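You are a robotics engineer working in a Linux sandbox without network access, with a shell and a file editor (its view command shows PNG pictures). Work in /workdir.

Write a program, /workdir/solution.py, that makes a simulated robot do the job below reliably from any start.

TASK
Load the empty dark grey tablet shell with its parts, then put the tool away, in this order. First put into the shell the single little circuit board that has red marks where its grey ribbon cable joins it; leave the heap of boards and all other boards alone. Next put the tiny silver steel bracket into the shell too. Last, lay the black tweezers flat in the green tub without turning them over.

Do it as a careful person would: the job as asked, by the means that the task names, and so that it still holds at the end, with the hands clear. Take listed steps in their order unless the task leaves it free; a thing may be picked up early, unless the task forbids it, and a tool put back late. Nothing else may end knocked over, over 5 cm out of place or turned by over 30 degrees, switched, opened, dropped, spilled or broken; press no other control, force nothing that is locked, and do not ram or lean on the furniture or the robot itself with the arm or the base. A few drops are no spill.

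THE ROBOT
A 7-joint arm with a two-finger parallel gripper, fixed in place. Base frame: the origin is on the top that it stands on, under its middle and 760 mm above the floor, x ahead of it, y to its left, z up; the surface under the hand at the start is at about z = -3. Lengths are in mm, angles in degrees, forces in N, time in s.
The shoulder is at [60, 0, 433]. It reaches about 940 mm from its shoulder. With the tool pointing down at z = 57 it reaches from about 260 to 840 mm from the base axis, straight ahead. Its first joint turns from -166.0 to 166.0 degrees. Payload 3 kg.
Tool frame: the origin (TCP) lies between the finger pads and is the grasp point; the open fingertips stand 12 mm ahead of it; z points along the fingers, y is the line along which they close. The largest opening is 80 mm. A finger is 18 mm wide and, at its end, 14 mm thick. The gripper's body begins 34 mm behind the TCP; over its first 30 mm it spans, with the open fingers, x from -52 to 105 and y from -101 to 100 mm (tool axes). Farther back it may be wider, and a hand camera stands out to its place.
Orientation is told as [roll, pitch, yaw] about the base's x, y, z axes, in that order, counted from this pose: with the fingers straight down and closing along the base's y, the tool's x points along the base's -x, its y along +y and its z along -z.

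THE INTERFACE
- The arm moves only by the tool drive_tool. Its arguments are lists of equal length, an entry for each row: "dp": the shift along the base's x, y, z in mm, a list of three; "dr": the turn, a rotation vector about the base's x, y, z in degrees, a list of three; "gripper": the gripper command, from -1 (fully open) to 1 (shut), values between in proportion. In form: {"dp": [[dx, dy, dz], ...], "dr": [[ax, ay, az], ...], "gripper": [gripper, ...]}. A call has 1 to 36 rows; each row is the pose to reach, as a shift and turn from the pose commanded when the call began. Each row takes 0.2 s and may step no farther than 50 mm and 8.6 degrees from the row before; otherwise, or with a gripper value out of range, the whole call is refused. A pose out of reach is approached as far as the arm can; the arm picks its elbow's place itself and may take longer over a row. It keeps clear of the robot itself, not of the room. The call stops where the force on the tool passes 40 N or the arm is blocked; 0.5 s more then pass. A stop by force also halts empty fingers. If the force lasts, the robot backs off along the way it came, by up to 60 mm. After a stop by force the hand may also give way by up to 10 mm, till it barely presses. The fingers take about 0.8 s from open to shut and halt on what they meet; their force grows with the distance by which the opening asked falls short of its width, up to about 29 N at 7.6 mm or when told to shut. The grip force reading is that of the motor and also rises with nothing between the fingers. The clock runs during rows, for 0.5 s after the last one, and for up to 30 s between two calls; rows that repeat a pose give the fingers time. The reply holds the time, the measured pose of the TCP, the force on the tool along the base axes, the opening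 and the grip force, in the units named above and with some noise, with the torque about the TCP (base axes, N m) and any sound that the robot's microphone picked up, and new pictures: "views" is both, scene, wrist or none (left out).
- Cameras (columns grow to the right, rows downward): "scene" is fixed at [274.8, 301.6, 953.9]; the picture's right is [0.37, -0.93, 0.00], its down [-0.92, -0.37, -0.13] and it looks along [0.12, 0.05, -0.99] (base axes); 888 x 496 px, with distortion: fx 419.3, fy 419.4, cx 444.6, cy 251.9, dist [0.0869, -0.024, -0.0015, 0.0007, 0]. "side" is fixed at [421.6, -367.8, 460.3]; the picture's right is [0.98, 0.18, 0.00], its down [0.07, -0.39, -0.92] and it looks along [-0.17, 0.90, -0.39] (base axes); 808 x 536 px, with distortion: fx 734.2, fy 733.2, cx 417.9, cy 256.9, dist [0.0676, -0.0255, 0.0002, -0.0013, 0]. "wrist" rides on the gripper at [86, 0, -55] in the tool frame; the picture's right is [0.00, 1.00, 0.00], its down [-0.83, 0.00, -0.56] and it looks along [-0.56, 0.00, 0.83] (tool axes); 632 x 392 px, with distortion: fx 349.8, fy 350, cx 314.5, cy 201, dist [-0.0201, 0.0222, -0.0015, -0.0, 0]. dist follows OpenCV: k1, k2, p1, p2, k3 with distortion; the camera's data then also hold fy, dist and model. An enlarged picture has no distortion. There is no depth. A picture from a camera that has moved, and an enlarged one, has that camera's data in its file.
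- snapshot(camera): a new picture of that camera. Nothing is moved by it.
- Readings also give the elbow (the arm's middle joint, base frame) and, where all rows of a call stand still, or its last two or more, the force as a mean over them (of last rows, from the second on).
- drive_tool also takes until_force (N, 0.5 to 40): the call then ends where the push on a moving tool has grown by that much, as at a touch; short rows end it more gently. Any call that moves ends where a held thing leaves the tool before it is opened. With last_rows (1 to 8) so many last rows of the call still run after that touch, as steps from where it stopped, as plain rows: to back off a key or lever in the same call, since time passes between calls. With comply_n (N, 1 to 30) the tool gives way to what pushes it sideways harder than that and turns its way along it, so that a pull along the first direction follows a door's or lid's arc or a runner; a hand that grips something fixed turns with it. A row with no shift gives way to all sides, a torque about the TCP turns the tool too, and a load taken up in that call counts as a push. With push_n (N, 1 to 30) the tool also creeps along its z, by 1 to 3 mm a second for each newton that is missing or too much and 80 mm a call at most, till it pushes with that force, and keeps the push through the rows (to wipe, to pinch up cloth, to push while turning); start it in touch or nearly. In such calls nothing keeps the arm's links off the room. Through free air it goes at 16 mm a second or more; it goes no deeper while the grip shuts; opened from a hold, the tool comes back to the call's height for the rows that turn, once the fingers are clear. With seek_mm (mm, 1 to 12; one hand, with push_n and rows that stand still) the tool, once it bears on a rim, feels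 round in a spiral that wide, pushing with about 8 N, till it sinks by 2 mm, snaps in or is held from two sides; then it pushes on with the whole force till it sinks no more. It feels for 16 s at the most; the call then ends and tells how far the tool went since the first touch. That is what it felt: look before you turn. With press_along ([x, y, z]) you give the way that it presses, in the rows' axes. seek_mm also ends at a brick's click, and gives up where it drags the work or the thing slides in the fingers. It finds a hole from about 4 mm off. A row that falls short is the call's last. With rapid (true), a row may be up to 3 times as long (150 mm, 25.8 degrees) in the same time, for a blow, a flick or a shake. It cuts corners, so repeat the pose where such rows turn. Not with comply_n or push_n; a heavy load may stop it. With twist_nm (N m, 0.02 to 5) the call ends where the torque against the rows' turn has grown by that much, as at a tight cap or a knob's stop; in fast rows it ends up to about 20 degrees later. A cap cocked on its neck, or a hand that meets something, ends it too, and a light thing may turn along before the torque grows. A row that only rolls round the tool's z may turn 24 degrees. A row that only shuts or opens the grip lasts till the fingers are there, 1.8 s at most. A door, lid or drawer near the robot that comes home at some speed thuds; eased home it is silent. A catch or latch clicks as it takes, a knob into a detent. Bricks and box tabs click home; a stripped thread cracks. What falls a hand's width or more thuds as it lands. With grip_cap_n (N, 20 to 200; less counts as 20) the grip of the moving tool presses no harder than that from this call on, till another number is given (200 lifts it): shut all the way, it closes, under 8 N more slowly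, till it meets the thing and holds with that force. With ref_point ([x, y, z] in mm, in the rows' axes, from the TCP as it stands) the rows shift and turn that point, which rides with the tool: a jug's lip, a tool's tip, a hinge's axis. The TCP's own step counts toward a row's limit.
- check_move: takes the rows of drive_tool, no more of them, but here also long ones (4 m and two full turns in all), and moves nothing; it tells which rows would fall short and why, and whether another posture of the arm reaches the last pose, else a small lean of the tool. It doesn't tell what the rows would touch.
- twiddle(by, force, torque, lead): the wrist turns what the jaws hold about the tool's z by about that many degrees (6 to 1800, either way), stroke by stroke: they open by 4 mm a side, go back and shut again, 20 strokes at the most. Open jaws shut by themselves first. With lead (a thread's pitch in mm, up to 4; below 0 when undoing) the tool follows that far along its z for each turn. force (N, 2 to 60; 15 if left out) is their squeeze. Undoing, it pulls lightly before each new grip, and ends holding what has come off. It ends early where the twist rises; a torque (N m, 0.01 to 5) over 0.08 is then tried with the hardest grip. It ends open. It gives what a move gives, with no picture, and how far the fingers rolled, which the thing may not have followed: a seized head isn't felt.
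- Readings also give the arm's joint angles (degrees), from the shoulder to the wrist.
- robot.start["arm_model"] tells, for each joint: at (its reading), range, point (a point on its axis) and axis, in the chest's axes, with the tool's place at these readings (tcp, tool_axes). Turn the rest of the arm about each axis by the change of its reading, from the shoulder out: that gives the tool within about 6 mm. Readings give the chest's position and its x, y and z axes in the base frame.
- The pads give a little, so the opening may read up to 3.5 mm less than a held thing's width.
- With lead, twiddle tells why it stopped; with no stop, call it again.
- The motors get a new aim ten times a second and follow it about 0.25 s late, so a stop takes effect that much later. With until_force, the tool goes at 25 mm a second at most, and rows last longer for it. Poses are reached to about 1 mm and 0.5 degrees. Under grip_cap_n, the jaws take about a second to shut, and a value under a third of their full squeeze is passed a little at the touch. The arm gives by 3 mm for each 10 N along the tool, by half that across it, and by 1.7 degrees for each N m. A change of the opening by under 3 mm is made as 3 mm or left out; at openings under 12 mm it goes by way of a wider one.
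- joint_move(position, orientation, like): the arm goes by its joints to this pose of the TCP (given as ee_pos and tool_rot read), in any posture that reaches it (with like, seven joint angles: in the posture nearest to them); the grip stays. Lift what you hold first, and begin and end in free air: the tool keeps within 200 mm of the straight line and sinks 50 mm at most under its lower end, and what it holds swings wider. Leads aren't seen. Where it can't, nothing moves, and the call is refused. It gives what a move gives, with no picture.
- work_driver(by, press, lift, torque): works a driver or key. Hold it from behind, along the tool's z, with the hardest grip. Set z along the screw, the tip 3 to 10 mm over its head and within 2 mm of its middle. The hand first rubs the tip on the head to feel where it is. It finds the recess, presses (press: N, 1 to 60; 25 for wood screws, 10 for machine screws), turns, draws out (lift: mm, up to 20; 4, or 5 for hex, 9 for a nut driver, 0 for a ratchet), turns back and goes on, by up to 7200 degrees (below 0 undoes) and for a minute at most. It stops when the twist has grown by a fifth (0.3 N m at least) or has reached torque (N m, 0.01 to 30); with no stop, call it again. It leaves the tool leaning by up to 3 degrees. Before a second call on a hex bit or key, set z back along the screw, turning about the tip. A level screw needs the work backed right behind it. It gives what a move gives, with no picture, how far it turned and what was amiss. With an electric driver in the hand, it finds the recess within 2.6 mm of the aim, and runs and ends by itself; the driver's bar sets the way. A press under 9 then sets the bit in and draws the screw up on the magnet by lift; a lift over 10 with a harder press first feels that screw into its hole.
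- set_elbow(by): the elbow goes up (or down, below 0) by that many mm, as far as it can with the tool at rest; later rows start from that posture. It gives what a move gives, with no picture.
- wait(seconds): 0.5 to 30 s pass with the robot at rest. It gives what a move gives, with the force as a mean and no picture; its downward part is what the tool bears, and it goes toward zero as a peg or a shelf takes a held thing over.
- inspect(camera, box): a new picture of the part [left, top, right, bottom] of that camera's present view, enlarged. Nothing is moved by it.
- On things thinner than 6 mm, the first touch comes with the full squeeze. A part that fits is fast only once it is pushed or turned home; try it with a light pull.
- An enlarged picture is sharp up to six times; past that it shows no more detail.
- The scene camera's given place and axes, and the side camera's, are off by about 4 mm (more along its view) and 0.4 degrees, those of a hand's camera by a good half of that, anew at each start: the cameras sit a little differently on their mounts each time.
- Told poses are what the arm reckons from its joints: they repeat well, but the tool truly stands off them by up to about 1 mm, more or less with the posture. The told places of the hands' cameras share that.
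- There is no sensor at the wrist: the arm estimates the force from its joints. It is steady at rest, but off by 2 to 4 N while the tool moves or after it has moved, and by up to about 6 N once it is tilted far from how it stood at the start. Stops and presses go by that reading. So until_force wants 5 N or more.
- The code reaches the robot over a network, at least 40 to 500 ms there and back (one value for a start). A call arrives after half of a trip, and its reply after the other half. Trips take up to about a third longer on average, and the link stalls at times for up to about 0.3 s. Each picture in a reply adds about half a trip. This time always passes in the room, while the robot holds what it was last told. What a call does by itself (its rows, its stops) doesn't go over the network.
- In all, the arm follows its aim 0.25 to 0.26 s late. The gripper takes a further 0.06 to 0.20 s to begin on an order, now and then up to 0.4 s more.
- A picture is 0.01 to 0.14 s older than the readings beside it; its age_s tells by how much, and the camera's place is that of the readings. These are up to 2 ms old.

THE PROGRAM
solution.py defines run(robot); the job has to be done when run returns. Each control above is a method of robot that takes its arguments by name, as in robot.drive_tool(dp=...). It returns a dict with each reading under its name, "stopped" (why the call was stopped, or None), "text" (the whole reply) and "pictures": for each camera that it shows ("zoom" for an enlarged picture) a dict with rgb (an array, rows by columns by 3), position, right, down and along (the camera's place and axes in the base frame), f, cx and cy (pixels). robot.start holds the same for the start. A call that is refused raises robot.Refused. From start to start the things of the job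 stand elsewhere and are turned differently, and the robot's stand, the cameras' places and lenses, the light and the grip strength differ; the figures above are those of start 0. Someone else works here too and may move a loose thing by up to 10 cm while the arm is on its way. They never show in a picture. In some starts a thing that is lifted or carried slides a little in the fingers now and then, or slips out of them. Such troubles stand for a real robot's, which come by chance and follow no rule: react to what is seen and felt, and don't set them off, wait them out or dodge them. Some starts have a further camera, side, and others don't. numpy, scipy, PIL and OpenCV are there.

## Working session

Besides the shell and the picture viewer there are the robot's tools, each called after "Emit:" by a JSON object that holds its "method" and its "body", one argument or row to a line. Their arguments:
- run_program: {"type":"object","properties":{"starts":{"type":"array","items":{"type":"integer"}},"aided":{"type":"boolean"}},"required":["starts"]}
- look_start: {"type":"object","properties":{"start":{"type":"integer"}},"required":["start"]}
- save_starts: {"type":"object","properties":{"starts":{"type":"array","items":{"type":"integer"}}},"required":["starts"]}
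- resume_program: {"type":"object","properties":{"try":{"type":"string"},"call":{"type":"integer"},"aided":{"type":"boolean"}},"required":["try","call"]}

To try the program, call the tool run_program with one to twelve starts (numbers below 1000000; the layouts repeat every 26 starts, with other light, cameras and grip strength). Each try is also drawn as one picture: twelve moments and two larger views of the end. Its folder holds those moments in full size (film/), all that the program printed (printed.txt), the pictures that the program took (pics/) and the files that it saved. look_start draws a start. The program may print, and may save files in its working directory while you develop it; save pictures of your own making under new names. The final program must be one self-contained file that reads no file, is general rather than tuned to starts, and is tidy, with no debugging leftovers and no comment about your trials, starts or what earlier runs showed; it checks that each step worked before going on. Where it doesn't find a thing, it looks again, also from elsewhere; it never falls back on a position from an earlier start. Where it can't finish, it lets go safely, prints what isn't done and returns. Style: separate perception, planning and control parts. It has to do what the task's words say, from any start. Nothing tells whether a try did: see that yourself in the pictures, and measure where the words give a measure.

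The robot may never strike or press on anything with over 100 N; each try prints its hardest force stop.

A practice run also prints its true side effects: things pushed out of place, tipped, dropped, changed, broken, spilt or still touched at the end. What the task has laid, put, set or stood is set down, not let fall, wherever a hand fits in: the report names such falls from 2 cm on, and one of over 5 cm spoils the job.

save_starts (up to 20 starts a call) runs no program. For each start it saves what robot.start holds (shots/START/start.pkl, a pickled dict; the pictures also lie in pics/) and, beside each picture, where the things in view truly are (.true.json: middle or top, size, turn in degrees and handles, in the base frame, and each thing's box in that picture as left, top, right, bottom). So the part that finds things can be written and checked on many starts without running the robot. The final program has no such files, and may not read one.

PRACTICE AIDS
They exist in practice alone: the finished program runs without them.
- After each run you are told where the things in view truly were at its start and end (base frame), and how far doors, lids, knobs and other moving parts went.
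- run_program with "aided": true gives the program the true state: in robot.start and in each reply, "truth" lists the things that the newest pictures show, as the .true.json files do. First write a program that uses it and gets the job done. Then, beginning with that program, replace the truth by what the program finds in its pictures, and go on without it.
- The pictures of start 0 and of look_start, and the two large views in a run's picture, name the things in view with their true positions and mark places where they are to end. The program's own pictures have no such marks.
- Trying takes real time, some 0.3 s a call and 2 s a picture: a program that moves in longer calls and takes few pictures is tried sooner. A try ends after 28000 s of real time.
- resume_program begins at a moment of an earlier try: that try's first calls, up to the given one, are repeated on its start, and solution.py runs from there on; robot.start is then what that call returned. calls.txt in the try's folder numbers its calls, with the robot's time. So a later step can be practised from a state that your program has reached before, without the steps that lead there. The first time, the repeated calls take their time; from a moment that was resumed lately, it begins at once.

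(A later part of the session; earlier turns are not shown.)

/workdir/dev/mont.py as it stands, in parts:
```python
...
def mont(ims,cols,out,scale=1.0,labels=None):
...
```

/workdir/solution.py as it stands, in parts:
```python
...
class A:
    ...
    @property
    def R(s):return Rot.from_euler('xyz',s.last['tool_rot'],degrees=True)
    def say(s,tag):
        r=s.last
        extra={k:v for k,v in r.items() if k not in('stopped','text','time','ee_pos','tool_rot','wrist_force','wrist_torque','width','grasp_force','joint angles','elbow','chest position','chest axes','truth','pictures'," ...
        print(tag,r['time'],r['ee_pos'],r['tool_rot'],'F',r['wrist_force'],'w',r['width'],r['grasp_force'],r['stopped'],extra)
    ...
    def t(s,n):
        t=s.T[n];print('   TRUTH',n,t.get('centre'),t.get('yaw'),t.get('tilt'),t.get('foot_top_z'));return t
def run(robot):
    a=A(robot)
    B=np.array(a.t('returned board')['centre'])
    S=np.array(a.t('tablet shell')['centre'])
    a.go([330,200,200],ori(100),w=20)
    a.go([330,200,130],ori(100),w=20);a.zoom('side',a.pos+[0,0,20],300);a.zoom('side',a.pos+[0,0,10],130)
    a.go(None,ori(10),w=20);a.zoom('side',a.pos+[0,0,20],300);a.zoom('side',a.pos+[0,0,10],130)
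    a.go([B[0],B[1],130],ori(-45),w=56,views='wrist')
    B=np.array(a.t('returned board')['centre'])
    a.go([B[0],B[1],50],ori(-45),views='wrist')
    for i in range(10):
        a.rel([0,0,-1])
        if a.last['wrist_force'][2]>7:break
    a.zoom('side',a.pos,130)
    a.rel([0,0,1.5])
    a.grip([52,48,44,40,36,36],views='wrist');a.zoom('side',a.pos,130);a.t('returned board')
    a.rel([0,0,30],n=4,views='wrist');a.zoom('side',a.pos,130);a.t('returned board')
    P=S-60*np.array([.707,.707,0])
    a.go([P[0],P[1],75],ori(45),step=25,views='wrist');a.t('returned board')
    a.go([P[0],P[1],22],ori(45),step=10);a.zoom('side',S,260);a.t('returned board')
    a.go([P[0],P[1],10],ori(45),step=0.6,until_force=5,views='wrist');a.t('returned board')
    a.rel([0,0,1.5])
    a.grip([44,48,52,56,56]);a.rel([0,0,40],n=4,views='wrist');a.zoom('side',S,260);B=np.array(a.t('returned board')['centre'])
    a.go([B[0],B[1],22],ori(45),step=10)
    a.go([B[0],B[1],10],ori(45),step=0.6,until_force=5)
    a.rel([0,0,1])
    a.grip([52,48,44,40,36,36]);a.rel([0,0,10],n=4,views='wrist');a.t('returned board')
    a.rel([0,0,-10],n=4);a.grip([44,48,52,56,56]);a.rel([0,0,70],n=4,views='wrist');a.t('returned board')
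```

View /workdir/v/a.png

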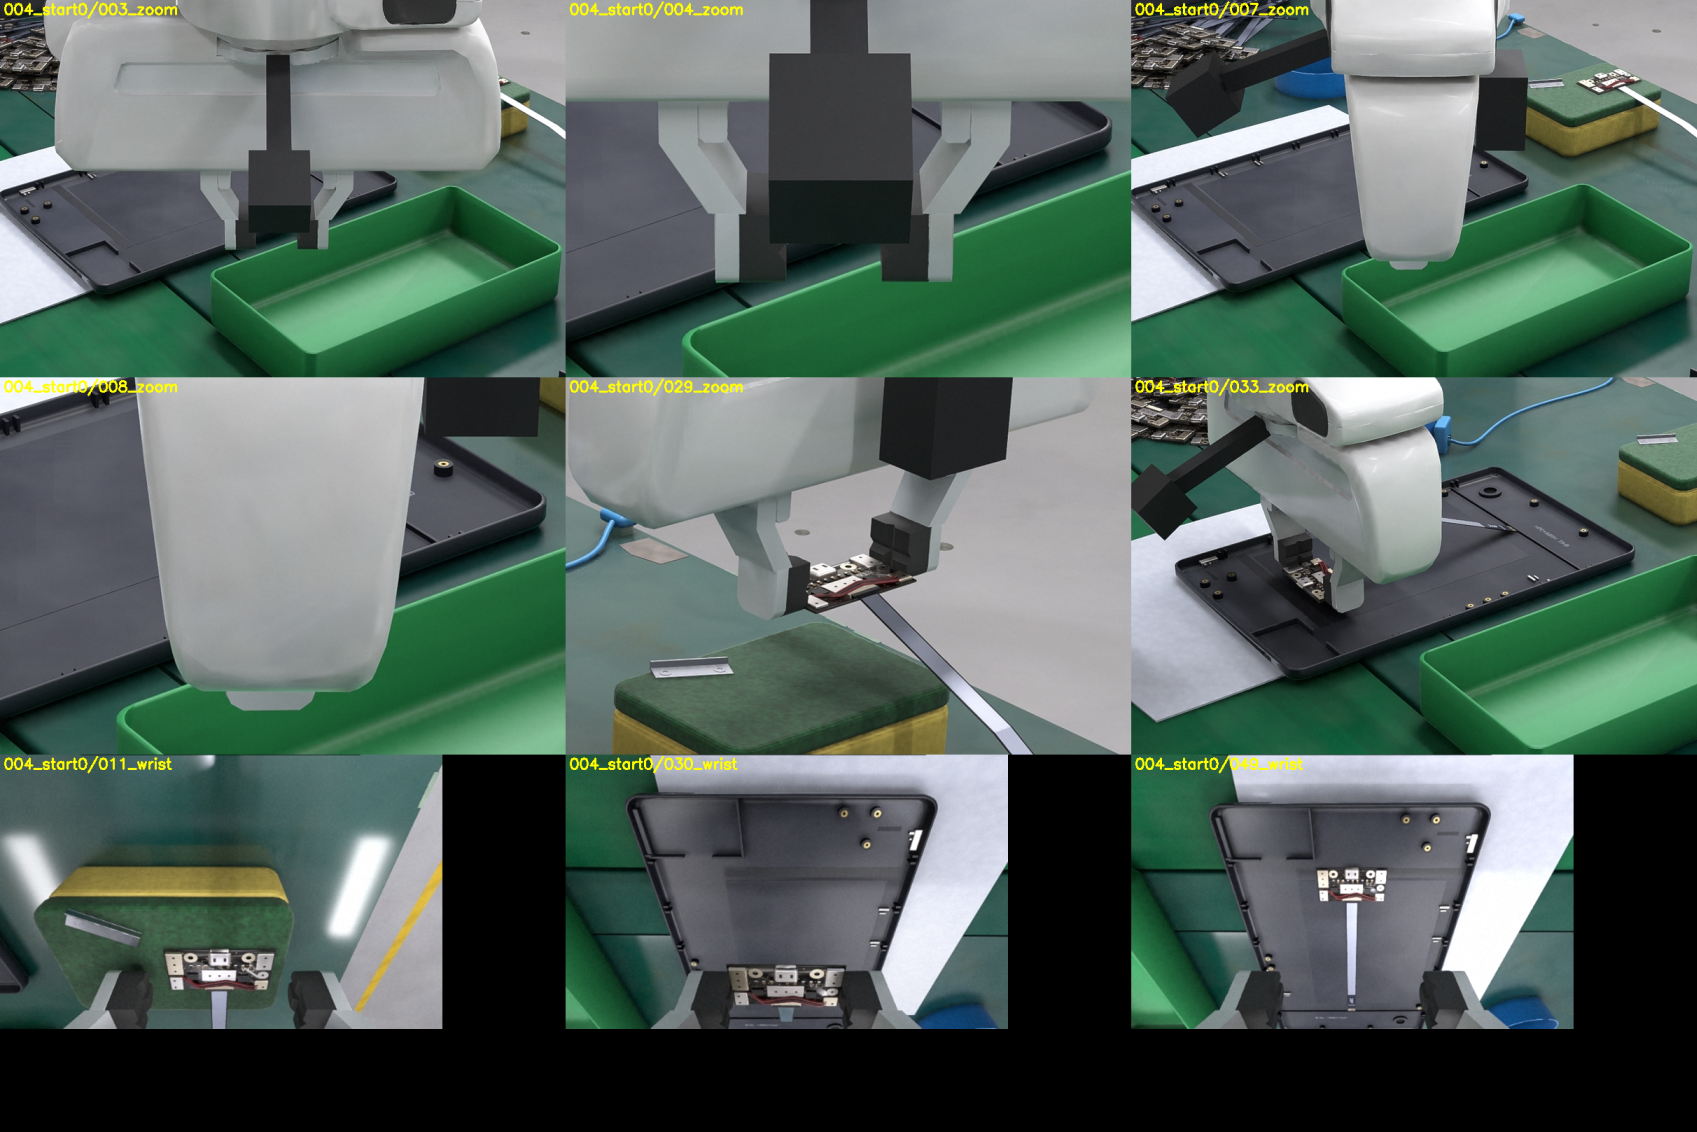

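```bash
cd /workdir; cat > dev/t1.py <<'E'
import cv2,numpy as np,json,sys
sys.path.insert(0,'dev');from mont import mont
ims=[];
for s in range(0,26,2):
    i=cv2.imread(f'shots/{s}/pics/000_wrist.png');j=json.load(open(f'shots/{s}/pics/000_wrist.json'));print(s,j['cx'],j['cy'],j['fy'],j['dist'],end='; ')
    c=np.hstack([i[290:,40:200],i[290:,430:590]]);c=cv2.resize(c,None,fx=1.6,fy=1.6,interpolation=cv2.INTER_CUBIC)
    cv2.line(c,(0,32),(600,32),(0,0,255),1);cv2.line(c,(208,0),(208,300),(0,0,255),1);cv2.line(c,(304,0),(304,300),(0,0,255),1)
    ims.append(c)
mont(ims[:12],3,'v/a.png')
E
python3 dev/t1.py
```

```text
0 314.5 201.0 350.0 [-0.0201, 0.0222, -0.0015, -0.0, 0]; 2 314.5 201.0 350.0 [-0.0201, 0.0222, -0.0015, -0.0, 0]; 4 314.5 201.0 350.0 [-0.0201, 0.0222, -0.0015, -0.0, 0]; 6 314.5 201.0 350.0 [-0.0201, 0.0222, -0.0015, -0.0, 0]; 8 314.5 201.0 350.0 [-0.0201, 0.0222, -0.0015, -0.0, 0]; 10 314.5 201.0 350.0 [-0.0201, 0.0222, -0.0015, -0.0, 0]; 12 314.5 201.0 350.0 [-0.0201, 0.0222, -0.0015, -0.0, 0]; 14 314.5 201.0 350.0 [-0.0201, 0.0222, -0.0015, -0.0, 0]; 16 314.5 201.0 350.0 [-0.0201, 0.0222, -0.0015, -0.0, 0]; 18 314.5 201.0 350.0 [-0.0201, 0.0222, -0.0015, -0.0, 0]; 20 314.5 201.0 350.0 [-0.0201, 0.0222, -0.0015, -0.0, 0]; 22 314.5 201.0 350.0 [-0.0201, 0.0222, -0.0015, -0.0, 0]; 24 314.5 201.0 350.0 [-0.0201, 0.0222, -0.0015, -0.0, 0]; 
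```

View /workdir/v/a.png

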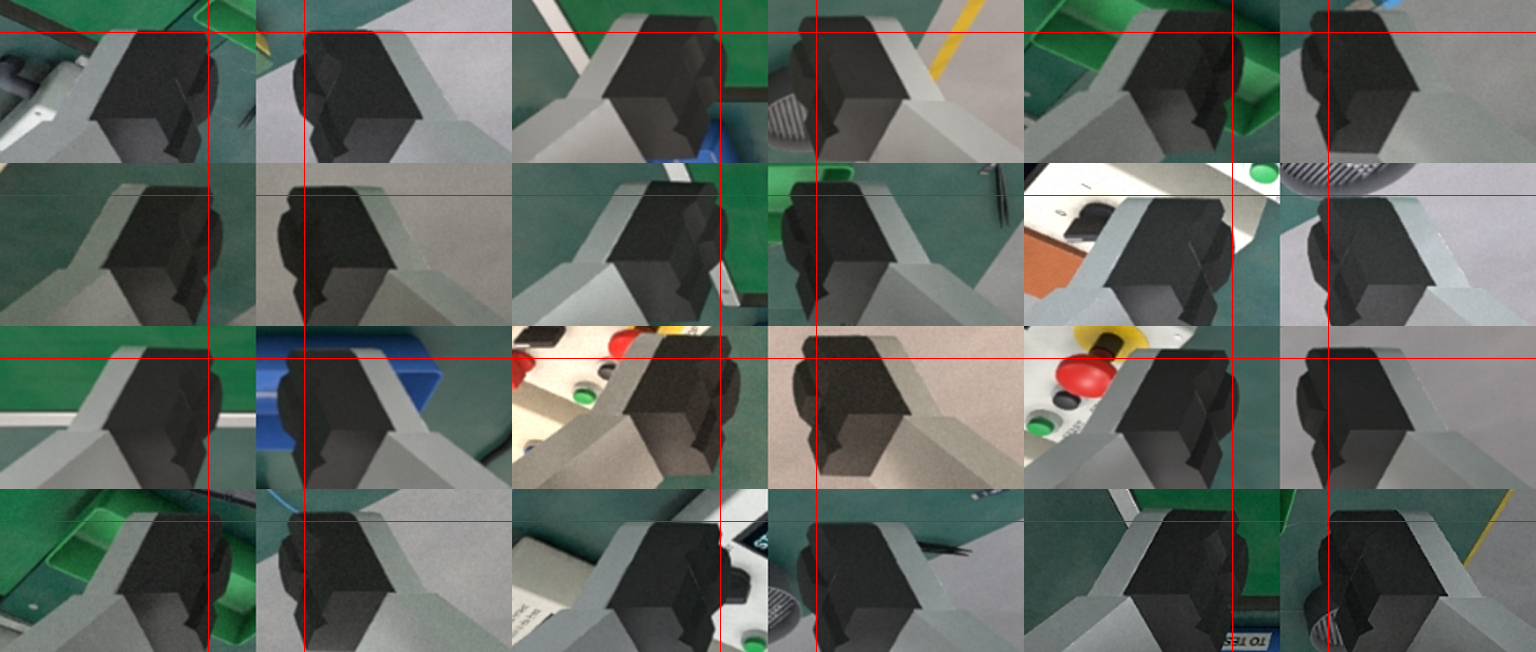

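```bash
cd /workdir; mkdir -p src; cat > src/10_model.py <<'E'
"""Loads the tablet shell with the marked board and the bracket, then lays the tweezers in the tub.

Parts: things and geometry, perception, planning, control, and the job that ties them together.
Lengths are in mm, angles in degrees, forces in N, places in the robot's base frame.
"""
import itertools
from dataclasses import dataclass, replace

import cv2
import numpy as np
from scipy import ndimage, optimize
from scipy.spatial.transform import Rotation

# ======================================================================================
# Things and geometry
# ======================================================================================

BOARD, BRACKET, TWEEZERS = "board", "bracket", "tweezers"
SHELL, TUB, SPONGE, SHAKER, CONSOLE = "shell", "tub", "sponge", "screw shaker", "belt console"

# Length along the thing's own x, width and height. The board's x runs along its ribbon,
# that of the tweezers towards their tips.
SIZE = {
    BOARD: (26, 44, 3.5), BRACKET: (26, 8, 3), TWEEZERS: (120, 7, 9), SHELL: (236, 146, 9),
    TUB: (190, 100, 35), SPONGE: (90, 62, 32), SHAKER: (110, 110, 30), CONSOLE: (210, 150, 60),
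}
RIBBON_LENGTH, RIBBON_WIDTH = 122, 8
FLOOR = {SHELL: 3.0, TUB: 2.0, SPONGE: 32.0}                      # height at which they bear a load
FLAT = {SHELL: (72, 60), TUB: (84, 38), SPONGE: (41, 27)}         # half sizes of the level part
SHELL_INSIDE = (106, 62)
STOP_BUTTON = (60, 0)


def spin(yaw):
    """The 2 x 2 matrix of a turn in the plane."""
    c, s = np.cos(np.radians(yaw)), np.sin(np.radians(yaw))
    return np.array([[c, -s], [s, c]])


def heading(vector):
    return float(np.degrees(np.arctan2(vector[1], vector[0])))


def wrap(angle, period=360.0):
    return (angle + period / 2) % period - period / 2


def corners(half_x, half_y):
    return np.array([[1, 1], [-1, 1], [-1, -1], [1, -1]]) * [half_x, half_y]


def grid(*axes):
    """All combinations of the given coordinates, one to a row."""
    return np.stack(np.meshgrid(*axes, indexing="ij"), -1).reshape(-1, len(axes)).astype(float)


@dataclass(frozen=True, eq=False)
class Thing:
    """Where a thing lies: its middle, its turn and the height of what it rests on."""
    kind: str
    xy: np.ndarray
    yaw: float
    z: float = 0.0
    score: float = 0.0

    def to_base(self, points):
        return np.asarray(points, float) @ spin(self.yaw).T + self.xy

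    def to_own(self, points):
        return (np.asarray(points, float) - self.xy) @ spin(self.yaw)

    def covers(self, points, margin=0.0):
        return bool(np.all(np.abs(self.to_own(points)) <= np.array(SIZE[self.kind][:2]) / 2 + margin))

    def outline(self):
        return self.to_base(corners(SIZE[self.kind][0] / 2, SIZE[self.kind][1] / 2))

    def shift_from(self, other):
        """How far a corner of this sighting lies from the nearest corner of the other, at most."""
        gaps = np.linalg.norm(self.outline()[:, None] - other.outline()[None], axis=2)
        return float(gaps.min(axis=1).max())


@dataclass(frozen=True, eq=False)
class Pose:
    """A pose of the hand. Hand axes: x the way the camera faces, y across the fingers, z up."""
    at: np.ndarray
    yaw: float
    pitch: float = 0.0
    roll: float = 0.0

    @property
    def turn(self):
        return Rotation.from_euler("xyz", [self.roll, self.pitch, self.yaw], degrees=True)

    def shifted(self, by):
        return replace(self, at=self.at + by)

    def raised(self, by):
        return self.shifted([0, 0, by])

    def at_height(self, z):
        return self.raised(z - self.at[2])


E
cat > src/30_plan.py <<'E'
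# ======================================================================================
# Planning
# ======================================================================================

SHOULDER = np.array([60.0, 0.0, 433.0])
WRIST_BEHIND, WRIST_ASIDE = 207.0, 88.0       # the wrist's centre as seen from the TCP
EASY_STRETCH, FULL_STRETCH = 700.0, 713.0     # from the shoulder to the wrist's centre
NEAREST = 290.0                               # least distance of the TCP from the first axis
WRIST_MIDDLE, WRIST_SWING = 45.0, 150.0       # the hand's yaw, counted from straight outwards
TIP, FINGER_THICKNESS = 12.0, 14.0
RELEASE_GAP = 5.0


@dataclass(frozen=True)
class Hold:
    """A way to pinch a thing, in its own axes. The tips have to come within `bite` of its foot."""
    spot: tuple
    yaw: float
    width: float
    gap: float
    bite: float
    cost: float

    @property
    def opening(self):
        return self.width + 2 * self.gap


@dataclass(frozen=True, eq=False)
class Grasp:
    """The hand's pose with the thing between its fingers, where it is taken or set down."""
    thing: Thing
    hold: Hold
    pose: Pose
    cost: float


def azimuth(point):
    return heading(point[:2] - SHOULDER[:2])


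def wrist_turn(pose):
    """The hand's yaw relative to the arm, counted from the middle of the last joint's range."""
    return wrap(pose.yaw - azimuth(pose.at) - WRIST_MIDDLE)


def stretch(at, up):
    """Distance from the shoulder to the wrist's centre for a hand whose own z points along `up`."""
    arm = at + WRIST_BEHIND * up - SHOULDER
    along = np.sum(arm * up, axis=-1)
    return np.hypot(along, np.sqrt(np.sum(arm * arm, axis=-1) - along ** 2) - WRIST_ASIDE)


def reach_cost(pose, up):
    """Zero for a comfortable pose, infinite for one that the arm can't take."""
    length, swing = stretch(pose.at, up), abs(wrist_turn(pose))
    too_near = np.linalg.norm(pose.at[:2] - SHOULDER[:2]) < NEAREST
    if length > FULL_STRETCH or swing > WRIST_SWING or too_near:
        return np.inf
    return 0.25 * max(0.0, length - EASY_STRETCH) + 0.02 * max(0.0, swing - 100)


def blocks(thing):
    """The thing as upright blocks: x, y, yaw, half length, half width, corner radius, top."""
    length, width, height = SIZE[thing.kind]
    a, b = length / 2, width / 2
    if thing.kind in (SHELL, TUB):
        end, side = (20, 5) if thing.kind == SHELL else (2, 2)
        parts = [(s * (a - end), 0, end, b, 0, height) for s in (-1, 1)]
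        parts += [(0, s * (b - side), a, side, 0, height) for s in (-1, 1)]
    else:
        parts = [(0, 0, a, b, {SHAKER: a, SPONGE: 7}.get(thing.kind, 0), height)]
    if thing.kind == BOARD:
        parts.append((a + RIBBON_LENGTH / 2, 0, RIBBON_LENGTH / 2, RIBBON_WIDTH / 2, 0, height))
    if thing.kind == CONSOLE:
        parts.append((*STOP_BUTTON, 32, 32, 32, 105))
    return [(*thing.to_base(p[:2]), thing.yaw, *p[2:5], thing.z + p[5]) for p in parts]


def obstacles(things, above):
    """The blocks of these things, and of the robot's plinth, that rise above a height."""
    found = [b for thing in things for b in blocks(thing) if b[-1] > above + 1]
    return np.array(found + [(0, 0, 0, 170, 170, 0, 105)], float)


def clearance(points, solid):
    """Least distance between the points and the blocks; below zero where they overlap."""
    dx, dy = points[:, 0, None] - solid[:, 0], points[:, 1, None] - solid[:, 1]
    c, s = np.cos(np.radians(solid[:, 2])), np.sin(np.radians(solid[:, 2]))
    radius = solid[:, 5]
    u = np.abs(c * dx + s * dy) - solid[:, 3] + radius
    v = np.abs(c * dy - s * dx) - solid[:, 4] + radius
    aside = np.hypot(np.maximum(u, 0), np.maximum(v, 0)) + np.minimum(np.maximum(u, v), 0) - radius
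    return float(np.maximum(aside, points[:, 2, None] - solid[:, 6]).min())


def finger_points(width, opening):
    """Points, in hand axes, on the space that the fingers sweep between two openings."""
    across = np.linspace(width / 2, opening / 2 + FINGER_THICKNESS, 8)
    one = np.vstack([grid([-5, 0, 5], across, [-TIP]), grid([-9, 9], across, [2 - TIP]),
                     grid([-9, 9], across[-1:], [0, 9]),
                     grid([-10, 0, 10], [across[-1] + 6], [15]),
                     grid([-11, 0, 11], [across[-1] + 12], [22])])
    return np.vstack([one, one * [1, -1, 1]])


BODY_POINTS = np.vstack([
    grid([-21, 0, 21], np.linspace(-101, 101, 35), [34]),
    grid([-32, 32], np.linspace(-101, 101, 15), [85]),
    grid([54], [-20, 0, 20], [58]),
    grid([-68, -78, -88], [-16, 0, 16], [35]),
    grid([-100, -114], [-16, 0, 16], [48]),
])


def hand_cost(pose, matrix, fingers, solid):
    """Grows as the hand nears an obstacle; infinite where it would touch one."""
    tips = clearance(fingers @ matrix.T + pose.at, solid)
    body = BODY_POINTS @ matrix.T + pose.at
    room = min(clearance(body, solid), body[:, 2].min())
    if tips < 0.5 or room < 4:
        return np.inf
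    return 8.0 / tips ** 1.5 + 60.0 / room ** 1.5


def holds(kind):
    """The ways to pinch a thing, each with a cost that tells how far it is from the ideal."""
    if kind == BOARD:
        ways = [Hold((x, 0), 0, 44, gap, 0.5, abs(x - 2) ** 2 / 40 + extra)
                for x in (2, 5, 8, 11, -2, -5, -8, -11) for gap, extra in ((6, 0), (4, 0.5), (2.5, 2))]
        ways += [Hold((0, y), 90, 26, gap, 0.5, 4 + 0.4 * (abs(y) - 15) + extra)
                 for y in (-17, -15.5, 15.5, 17) for gap, extra in ((5, 0), (2.5, 2))]
    elif kind == BRACKET:
        ways = [Hold((x, 0), 0, 8, gap, 0.5, abs(x) / 4 + extra)
                for x in (0, -6, 6) for gap, extra in ((6, 0), (3, 1.5))]
        ways += [Hold((0, 0), 90, 26, gap, 0.5, 3 + extra) for gap, extra in ((5, 0), (3, 1.5))]
    else:
        ways = [Hold((x, 0), skew, 4, gap + abs(skew) / 5, 5.0, abs(x + 5) ** 2 / 400 + extra + abs(skew) / 3)
                for x in (-5, -15, 5, -25, 15, -35, 25, -45, 35, -52)
                for gap, extra in ((8, 0), (4.5, 1.5)) for skew in (0, -12, 12, -24, 24)]
    return [replace(way, yaw=way.yaw + flip) for way in ways for flip in (0, 180)]


def leans(pitches, rolls):
    """Pairs of pitch and roll with their turn matrices, the most upright first."""
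    pairs = sorted({(p * i, r * j) for p in pitches for r in rolls for i in (-1, 1) for j in (-1, 1)},
                   key=lambda pair: (abs(pair[0]) + 2 * abs(pair[1]), pair))
    return [(p, r, Pose(np.zeros(3), 0.0, p, r).turn.as_matrix()) for p, r in pairs]


PICK_LEANS = leans(range(0, 41, 4), range(0, 13, 4))


def seat_hand(thing, hold, gap, lean, solid):
    """The grasp in which the fingers, leaning so, just touch what the thing lies on."""
    pitch, roll, matrix = lean
    yaw = thing.yaw + hold.yaw
    matrix = np.vstack([spin(yaw) @ matrix[:2], matrix[2]])
    outer = hold.width / 2 + gap + FINGER_THICKNESS
    drop = TIP * matrix[2, 2] + 5 * abs(matrix[2, 0]) + outer * abs(matrix[2, 1])
    xy = thing.to_base(hold.spot) + (TIP - 2) * matrix[:2, 2]
    pose = Pose(np.array([*xy, thing.z + drop]), yaw, pitch, roll)
    cost = reach_cost(pose, matrix[:, 2])
    if np.isfinite(cost):
        cost += hand_cost(pose, matrix, finger_points(hold.width, hold.width + 2 * gap), solid)
    return Grasp(thing, hold, pose, cost)


def plan_grasps(thing, others):
    """All workable grasps of the thing among the others, the best first."""
    solid = obstacles(others, thing.z)
    found = []
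    for hold in holds(thing.kind):
        options = []
        for lean in PICK_LEANS:
            pitch, roll, matrix = lean
            cost = hold.cost + 0.12 * abs(pitch) + 0.4 * abs(roll)
            if options and cost > min(option.cost for option in options):
                continue
            if (hold.width + hold.gap + FINGER_THICKNESS) * abs(matrix[2, 1]) <= hold.bite:
                grasp = seat_hand(thing, hold, hold.gap, lean, solid)
                if np.isfinite(grasp.cost):
                    options.append(replace(grasp, cost=grasp.cost + cost))
        if options:
            found.append(min(options, key=lambda option: option.cost))
    return sorted(found, key=lambda grasp: grasp.cost)


def footprint(thing):
    """Points all over the underside of a thing."""
    length, width, _ = SIZE[thing.kind]
    own = grid(np.linspace(-length / 2, length / 2, 13), np.linspace(-width / 2, width / 2, 3))
    return np.column_stack([thing.to_base(own), np.full(len(own), thing.z)])


def ribbon_end(board):
    return board.to_base([SIZE[BOARD][0] / 2 + RIBBON_LENGTH, 0])


def berths(kind, home, others):
    """Places on the floor of `home` with room for a thing of this kind: (cost, thing), best first."""
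    half = np.array(FLAT[home.kind])
    solid = obstacles(others, FLOOR[home.kind])
    found = []
    for x, y, yaw in grid(np.arange(-60, 61, 10), np.arange(-50, 51, 10), np.arange(0, 360, 15)):
        thing = Thing(kind, home.to_base([x, y]), home.yaw + yaw, FLOOR[home.kind])
        margin = (half - np.abs(home.to_own(thing.outline()))).min()
        if kind == BOARD:
            margin = min(margin, (SHELL_INSIDE - np.abs(home.to_own(ribbon_end(thing)))).min())
        if margin >= 0:
            margin = min(margin, clearance(footprint(thing), solid) - 6)
        if margin >= 0:
            found.append((np.hypot(x, y) / 40 + 20 / (margin + 4), thing))
    return sorted(found, key=lambda berth: berth[0])


def plan_release(grasp, places, others):
    """The best way to set the held thing down at one of the places, or None."""
    if not places:
        return None
    solid = obstacles(others, places[0][1].z)
    tilts = leans((0, 4), (0, 3)) if grasp.thing.kind == TWEEZERS else leans((0, 5, 10), (0, 4, 8, 12, 16))
    tilts = [(0.25 * abs(p) + 0.25 * abs(r),
              (grasp.pose.pitch + p, r, Pose(np.zeros(3), 0.0, grasp.pose.pitch + p, r).turn.as_matrix()))
             for p, r, _ in tilts]
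    hold = replace(grasp.hold, yaw=90 * round(grasp.hold.yaw / 90))
    best, limit = None, np.inf
    for place_cost, thing in places:
        for tilt_cost, lean in tilts:
            if place_cost + tilt_cost < limit:
                release = seat_hand(thing, hold, RELEASE_GAP, lean, solid)
                twist = abs(wrist_turn(release.pose) - wrist_turn(grasp.pose))
                cost = release.cost + place_cost + tilt_cost + twist / 200
                if cost < limit:
                    best, limit = replace(release, cost=cost), cost
    return best


def plan_transfer(grasps, places, others):
    """The grasp that is best for taking the thing and setting it down again, or None."""
    best, limit, releases = None, np.inf, {}
    for grasp in grasps:
        key = (round(grasp.hold.yaw / 90), grasp.pose.pitch, round(grasp.hold.spot[0] / 25))
        if grasp.cost < limit:
            if key not in releases:
                releases[key] = plan_release(grasp, places, others)
            if releases[key] and grasp.cost + releases[key].cost < limit:
                best, limit = grasp, grasp.cost + releases[key].cost
    return best


def plan_view(spot, height, yaw):
    """A reachable pose at this height whose camera shows the spot, facing about along `yaw`."""
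    back = 0.55 * (height - spot[2] + 55) - 86
    outward = azimuth(spot)
    swing = np.clip(wrap(yaw - outward - WRIST_MIDDLE), 10 - WRIST_SWING, WRIST_SWING - 10)
    yaw = outward + WRIST_MIDDLE + swing
    at = np.array([*(spot[:2] - back * spin(yaw)[:, 0]), height])
    radial = np.array([*spin(azimuth(at))[:, 0], 0.0])
    at += radial * max(0.0, NEAREST + 10 - np.linalg.norm(at[:2] - SHOULDER[:2]))
    upright = Rotation.from_euler("z", yaw, degrees=True)
    for step in itertools.count():
        lean = Rotation.from_rotvec(np.cross(radial, [0, 0, 1]) * min(2 * step, 24), degrees=True)
        place = spot + lean.apply(at - spot) - radial * 10 * max(0, step - 12)
        if stretch(place, lean.apply([0, 0, 1])) <= EASY_STRETCH:
            roll, pitch, yaw = (lean * upright).as_euler("xyz", degrees=True)
            return Pose(place, yaw, pitch, roll)


def plan_path(start, goal, step, turn_step=7.0):
    """Poses from start to goal that swing round the base and keep the wrist within its range."""
    def polar(pose):
        return np.array([np.linalg.norm(pose.at[:2] - SHOULDER[:2]), azimuth(pose.at), pose.at[2],
                         wrist_turn(pose), pose.pitch, pose.roll])
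    first, change = polar(start), polar(goal) - polar(start)
    arc = np.radians(change[1]) * (first[0] + max(change[0], 0))
    length = np.linalg.norm([change[0], arc, change[2]])
    angle = abs(change[1] + change[3]) + np.hypot(change[4], change[5])
    count = int(max(length / step, angle / turn_step)) + 1
    shares = np.ones(count) if count < 3 or step < 5 else np.r_[0.33, 0.67, np.ones(count - 2), 0.67, 0.33]
    path = []
    for share in np.cumsum(shares) / shares.sum():
        radius, bearing, z, swing, pitch, roll = first + share * change
        xy = SHOULDER[:2] + radius * spin(bearing)[:, 0]
        path.append(Pose(np.array([*xy, z]), bearing + WRIST_MIDDLE + swing, pitch, roll))
    return path


E
cat > src/40_control.py <<'E'
# ======================================================================================
# Control
# ======================================================================================

FULLY_OPEN = 80.0
MAX_ROWS = 36
BRISK, CAREFUL, SLOW, CREEP = 40.0, 22.0, 5.0, 0.6      # mm for each row
TOUCH_FORCE, GUARD_FORCE = 5.5, 9.0


class Mishap(Exception):
    """A step went wrong in a way that calls for a fresh look and another attempt."""


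class Arm:
    """Moves the hand and the fingers and keeps the newest readings."""

    def __init__(self, robot):
        self.robot = robot
        self.reading = robot.start
        self.opening = FULLY_OPEN

    @property
    def pose(self):
        roll, pitch, yaw = self.reading["tool_rot"]
        return Pose(np.array(self.reading["ee_pos"], float), yaw, pitch, roll)

    @property
    def width(self):
        return self.reading["width"]

    def _drive(self, poses, openings, **options):
        """Runs the rows; returns why they were stopped, or None."""
        now = self.pose
        self.reading = self.robot.drive_tool(
            dp=[(pose.at - now.at).tolist() for pose in poses],
            dr=[(pose.turn * now.turn.inv()).as_rotvec(degrees=True).tolist() for pose in poses],
            gripper=[float(1 - 2 * opening / FULLY_OPEN) for opening in openings], **options)
        return self.reading["stopped"]

    def _follow(self, goals, step, **options):
        path = []
        for goal in goals:
            path += plan_path(path[-1] if path else self.pose, goal, step)
        for first in range(0, len(path), MAX_ROWS):
            rows = path[first:first + MAX_ROWS]
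            stopped = self._drive(rows, [self.opening] * len(rows), **options)
            if stopped:
                return stopped
        return None

    def move(self, *goals, step=BRISK):
        """Goes through the poses in free air."""
        stopped = self._follow(goals, step)
        if stopped:
            raise Mishap(stopped)

    def travel(self, goal, height, step=BRISK):
        """Goes to the pose, crossing over no lower than the height."""
        now = self.pose
        way = [pose.at_height(height) for pose in (now, goal) if pose.at[2] < height - 2]
        self.move(*way, goal, step=step)

    def feel(self, goal, step, force):
        """Goes towards the pose until something is touched; tells whether the move ended early."""
        return self._follow([goal], step, until_force=force) is not None

    def set_fingers(self, opening, gently_to=None):
        """Opens or shuts the fingers, in small steps as far as the opening `gently_to`."""
        steps = []
        if gently_to is not None:
            count = max(1, int(abs(gently_to - self.width) / 3.2))
            steps = list(np.linspace(self.width, gently_to, count + 1)[1:])
        steps = np.clip(steps + [opening] * 3, 0, FULLY_OPEN)
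        self.opening = opening
        self._drive([self.pose] * len(steps), steps)


E
cat > dev/aided_job.py <<'E'
import pickle,time
NAMES={'returned board':(BOARD,0),'steel bracket':(BRACKET,0),'tweezers':(TWEEZERS,180),'tablet shell':(SHELL,90),'green pass tub inside':(TUB,90),'screw shaker':(SHAKER,0)}
class Spy:
    def __init__(s,robot):
        s.r=robot;s.start=robot.start;s.Refused=robot.Refused;s.T={};s.raw={};s.log=[];s.tag='start';s.n=0;s.note('start',robot.start)
    def note(s,name,r):
        seen=[]
        for t in r.get('truth',[]):
            s.raw[t['name']]=t
            if t['name'] in NAMES:
                k,o=NAMES[t['name']];c=t.get('centre',t.get('top'));seen.append(k)
                z=t['foot_top_z'][0] if k in(BOARD,BRACKET) else 0
                if k==TWEEZERS:z=c[2]-4
                s.T[k]=Thing(k,np.array(c[:2]),t['yaw']+o,z,t.get('tilt',0))
        for cam,p in r.get('pictures',{}).items():
            s.log.append(dict(n=s.n,cam=cam,tag=s.tag,seen=seen,pic={k:v for k,v in p.items() if k!='rgb'},T={k:(*t.xy,t.yaw,t.z,t.score) for k,t in s.T.items()},width=getattr(s,'w',80),src=getattr(s,'src',cam)))
        if 'ee_pos' in r:
            s.w=r['width']
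            print(s.n,s.tag,r['time'],r['ee_pos'],r['tool_rot'],'Fz',r['wrist_force'][2],'w',r['width'],r['grasp_force'],'q4,7',r['joint angles'][3],r['joint angles'][6],(r['stopped'] or '')[:90],[l for l in r['text'].split('\n') if 'sound' in l or 'short' in l or 'heard' in l] or '')
    def __getattr__(s,name):
        def f(**kw):
            s.n+=1;s.src=kw.get('camera')
            r=getattr(s.r,name)(**kw);s.note(name,r);return r
        return f
def show(t):return f'{t.kind} {t.xy.round(1)} yaw {wrap(t.yaw):.0f} z {t.z} tilt {t.score}'
def run(robot):
    R=Spy(robot);arm=Arm(R);T=R.T
    b=T[BOARD];T[SPONGE]=Thing(SPONGE,b.to_base([0,-20]),b.yaw+90)
    T[CONSOLE]=Thing(CONSOLE,b.to_base([505,-276]),b.yaw+180)
    T.setdefault(SHAKER,Thing(SHAKER,b.to_base([365,-10]),0))
    for l in R.log:l['T']={k:(*t.xy,t.yaw,t.z,t.score) for k,t in T.items()}
    c=robot.start['pictures']['scene'];rng=np.random.default_rng(int(abs(c['position'][0])*10))
    for k in(SPONGE,TWEEZERS):
        d=np.r_[T[k].xy+rng.uniform(-50,50,2),0]-c['position'];z=d@c['along'];u,v=c['cx']+c['f']*(d@c['right'])/z,c['cy']+c['f']*(d@c['down'])/z
        w=300*c['f']/z;h=w*496/888;u=np.clip(u,w,888-w);v=np.clip(v,h,496-h)
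        R.tag='zoom '+k;R.inspect(camera='scene',box=[int(u-w),int(v-h),int(u+w),int(v+h)])
    def look(tag):R.tag=tag;R.snapshot(camera='wrist')
    for k in(SHELL,TWEEZERS):
        spot=np.r_[T[k].xy+rng.uniform(-70,70,2),0]
        arm.travel(plan_view(spot,270,azimuth(spot)),270);look('survey '+k)
    for kind,hk,H in((BOARD,SHELL,125),(BRACKET,SHELL,95),(TWEEZERS,TUB,95)):
      for attempt in range(4):
        try:
            arm.opening=80
            t=T[kind];print(show(t));others=lambda:[x for x in T.values() if x.kind!=kind]
            for it in range(3):
                t=T[kind];t0=time.time()
                gs=plan_grasps(t,others());places=berths(kind,T[hk],others());g=plan_transfer(gs,places,others())
                stage=g is None
                if stage:
                    if not gs:print('NO GRASP');return
                    g=gs[0]
                print('PLAN',g.hold,g.pose,round(g.cost,1),'stage',stage,round(time.time()-t0,1),'s')
                arm.travel(plan_view(np.r_[t.xy,t.z],t.z+(110 if kind==TWEEZERS else 85),g.pose.yaw),110);look('close '+kind)
                if T[kind].shift_from(t)>3:print('MOVED at close',show(T[kind]));continue
                arm.opening=g.hold.opening
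                arm.move(g.pose.raised(60),g.pose.raised(35),step=CAREFUL);look('low '+kind)
                if T[kind].shift_from(t)>3:print('MOVED at low',show(T[kind]));continue
                break
            R.tag='descend'
            arm.feel(g.pose.raised(4),SLOW,GUARD_FORCE)
            if t.z>20:arm.feel(g.pose.raised(-1.2),1.0,TOUCH_FORCE)
            else:
                arm.feel(g.pose.raised(-6),CREEP,TOUCH_FORCE);arm.move(arm.pose.raised(0.7))
            arm.set_fingers(0,g.hold.width-3)
            R.tag='lift';arm.move(arm.pose.raised(15),step=SLOW);arm.move(arm.pose.at_height(H),step=CAREFUL);look('lifted '+kind);print(show(T[kind]))
            if kind==BOARD:print([x for x in R.r.snapshot(camera='side')['truth'] if x['name']=='ribbon cable' and x['centre'][2]>35]);R.n+=1
            if arm.width<0.5:raise Mishap('empty')
            if stage:
                places=[(0,replace(t,xy=t.xy-90*spin(azimuth(t.xy))[:,0],yaw=t.yaw+d)) for d in(0,-20,20,-40,40)]
            rel=plan_release(g,places,others())
            if not stage:
                h0=T[hk]
                R.tag='carry';arm.travel(plan_view(np.r_[h0.xy,0],H,rel.pose.yaw),H,CAREFUL);look('home '+kind)
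                if T[hk].shift_from(h0)>3:print('MOVED home',show(T[hk]));rel=plan_release(g,berths(kind,T[hk],others()),others())
            print('REL',rel.pose,show(rel.thing),round(rel.cost,1));print(show(T[kind]))
            lead=np.r_[spin(rel.thing.yaw)[:,0],0]*(1 if kind==BOARD else 0)
            R.tag='lower';arm.travel(rel.pose.raised(65 if kind==BOARD else 45).shifted(lead*25),H,CAREFUL);look('over '+kind);print(show(T[kind]))
            arm.feel(rel.pose.raised(5),SLOW,GUARD_FORCE)
            arm.feel(rel.pose.raised(-5),CREEP,TOUCH_FORCE);arm.move(arm.pose.raised(0.7+5*abs(np.sin(np.radians(rel.pose.roll)))))
            w=max(rel.hold.width+2*RELEASE_GAP,13);arm.set_fingers(w,w)
            arm.move(arm.pose.raised(15),step=SLOW);arm.travel(plan_view(np.r_[rel.thing.xy if stage else T[hk].xy,0],150,rel.pose.yaw),100);look('done '+kind)
            print('RESULT',show(T[kind]),'err',round(T[kind].shift_from(rel.thing),1))
            if T[hk].covers(T[kind].outline()):break
        except Mishap as e:
            print('MISHAP',e);look('mishap '+kind);arm.opening=80;p=arm.pose;arm.travel(plan_view(np.r_[p.at[:2],0],220,p.yaw),150);look('lost '+kind);print(show(T[kind]))
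    R.tag='end';R.snapshot(camera='scene')
    pickle.dump(R.log,open('log.pkl','wb'))
    print('\n'*3+' '*3000)
E
cat src/10_model.py src/30_plan.py src/40_control.py dev/aided_job.py > solution.py; python3 -c "import solution"
```

```text
(no output)
```

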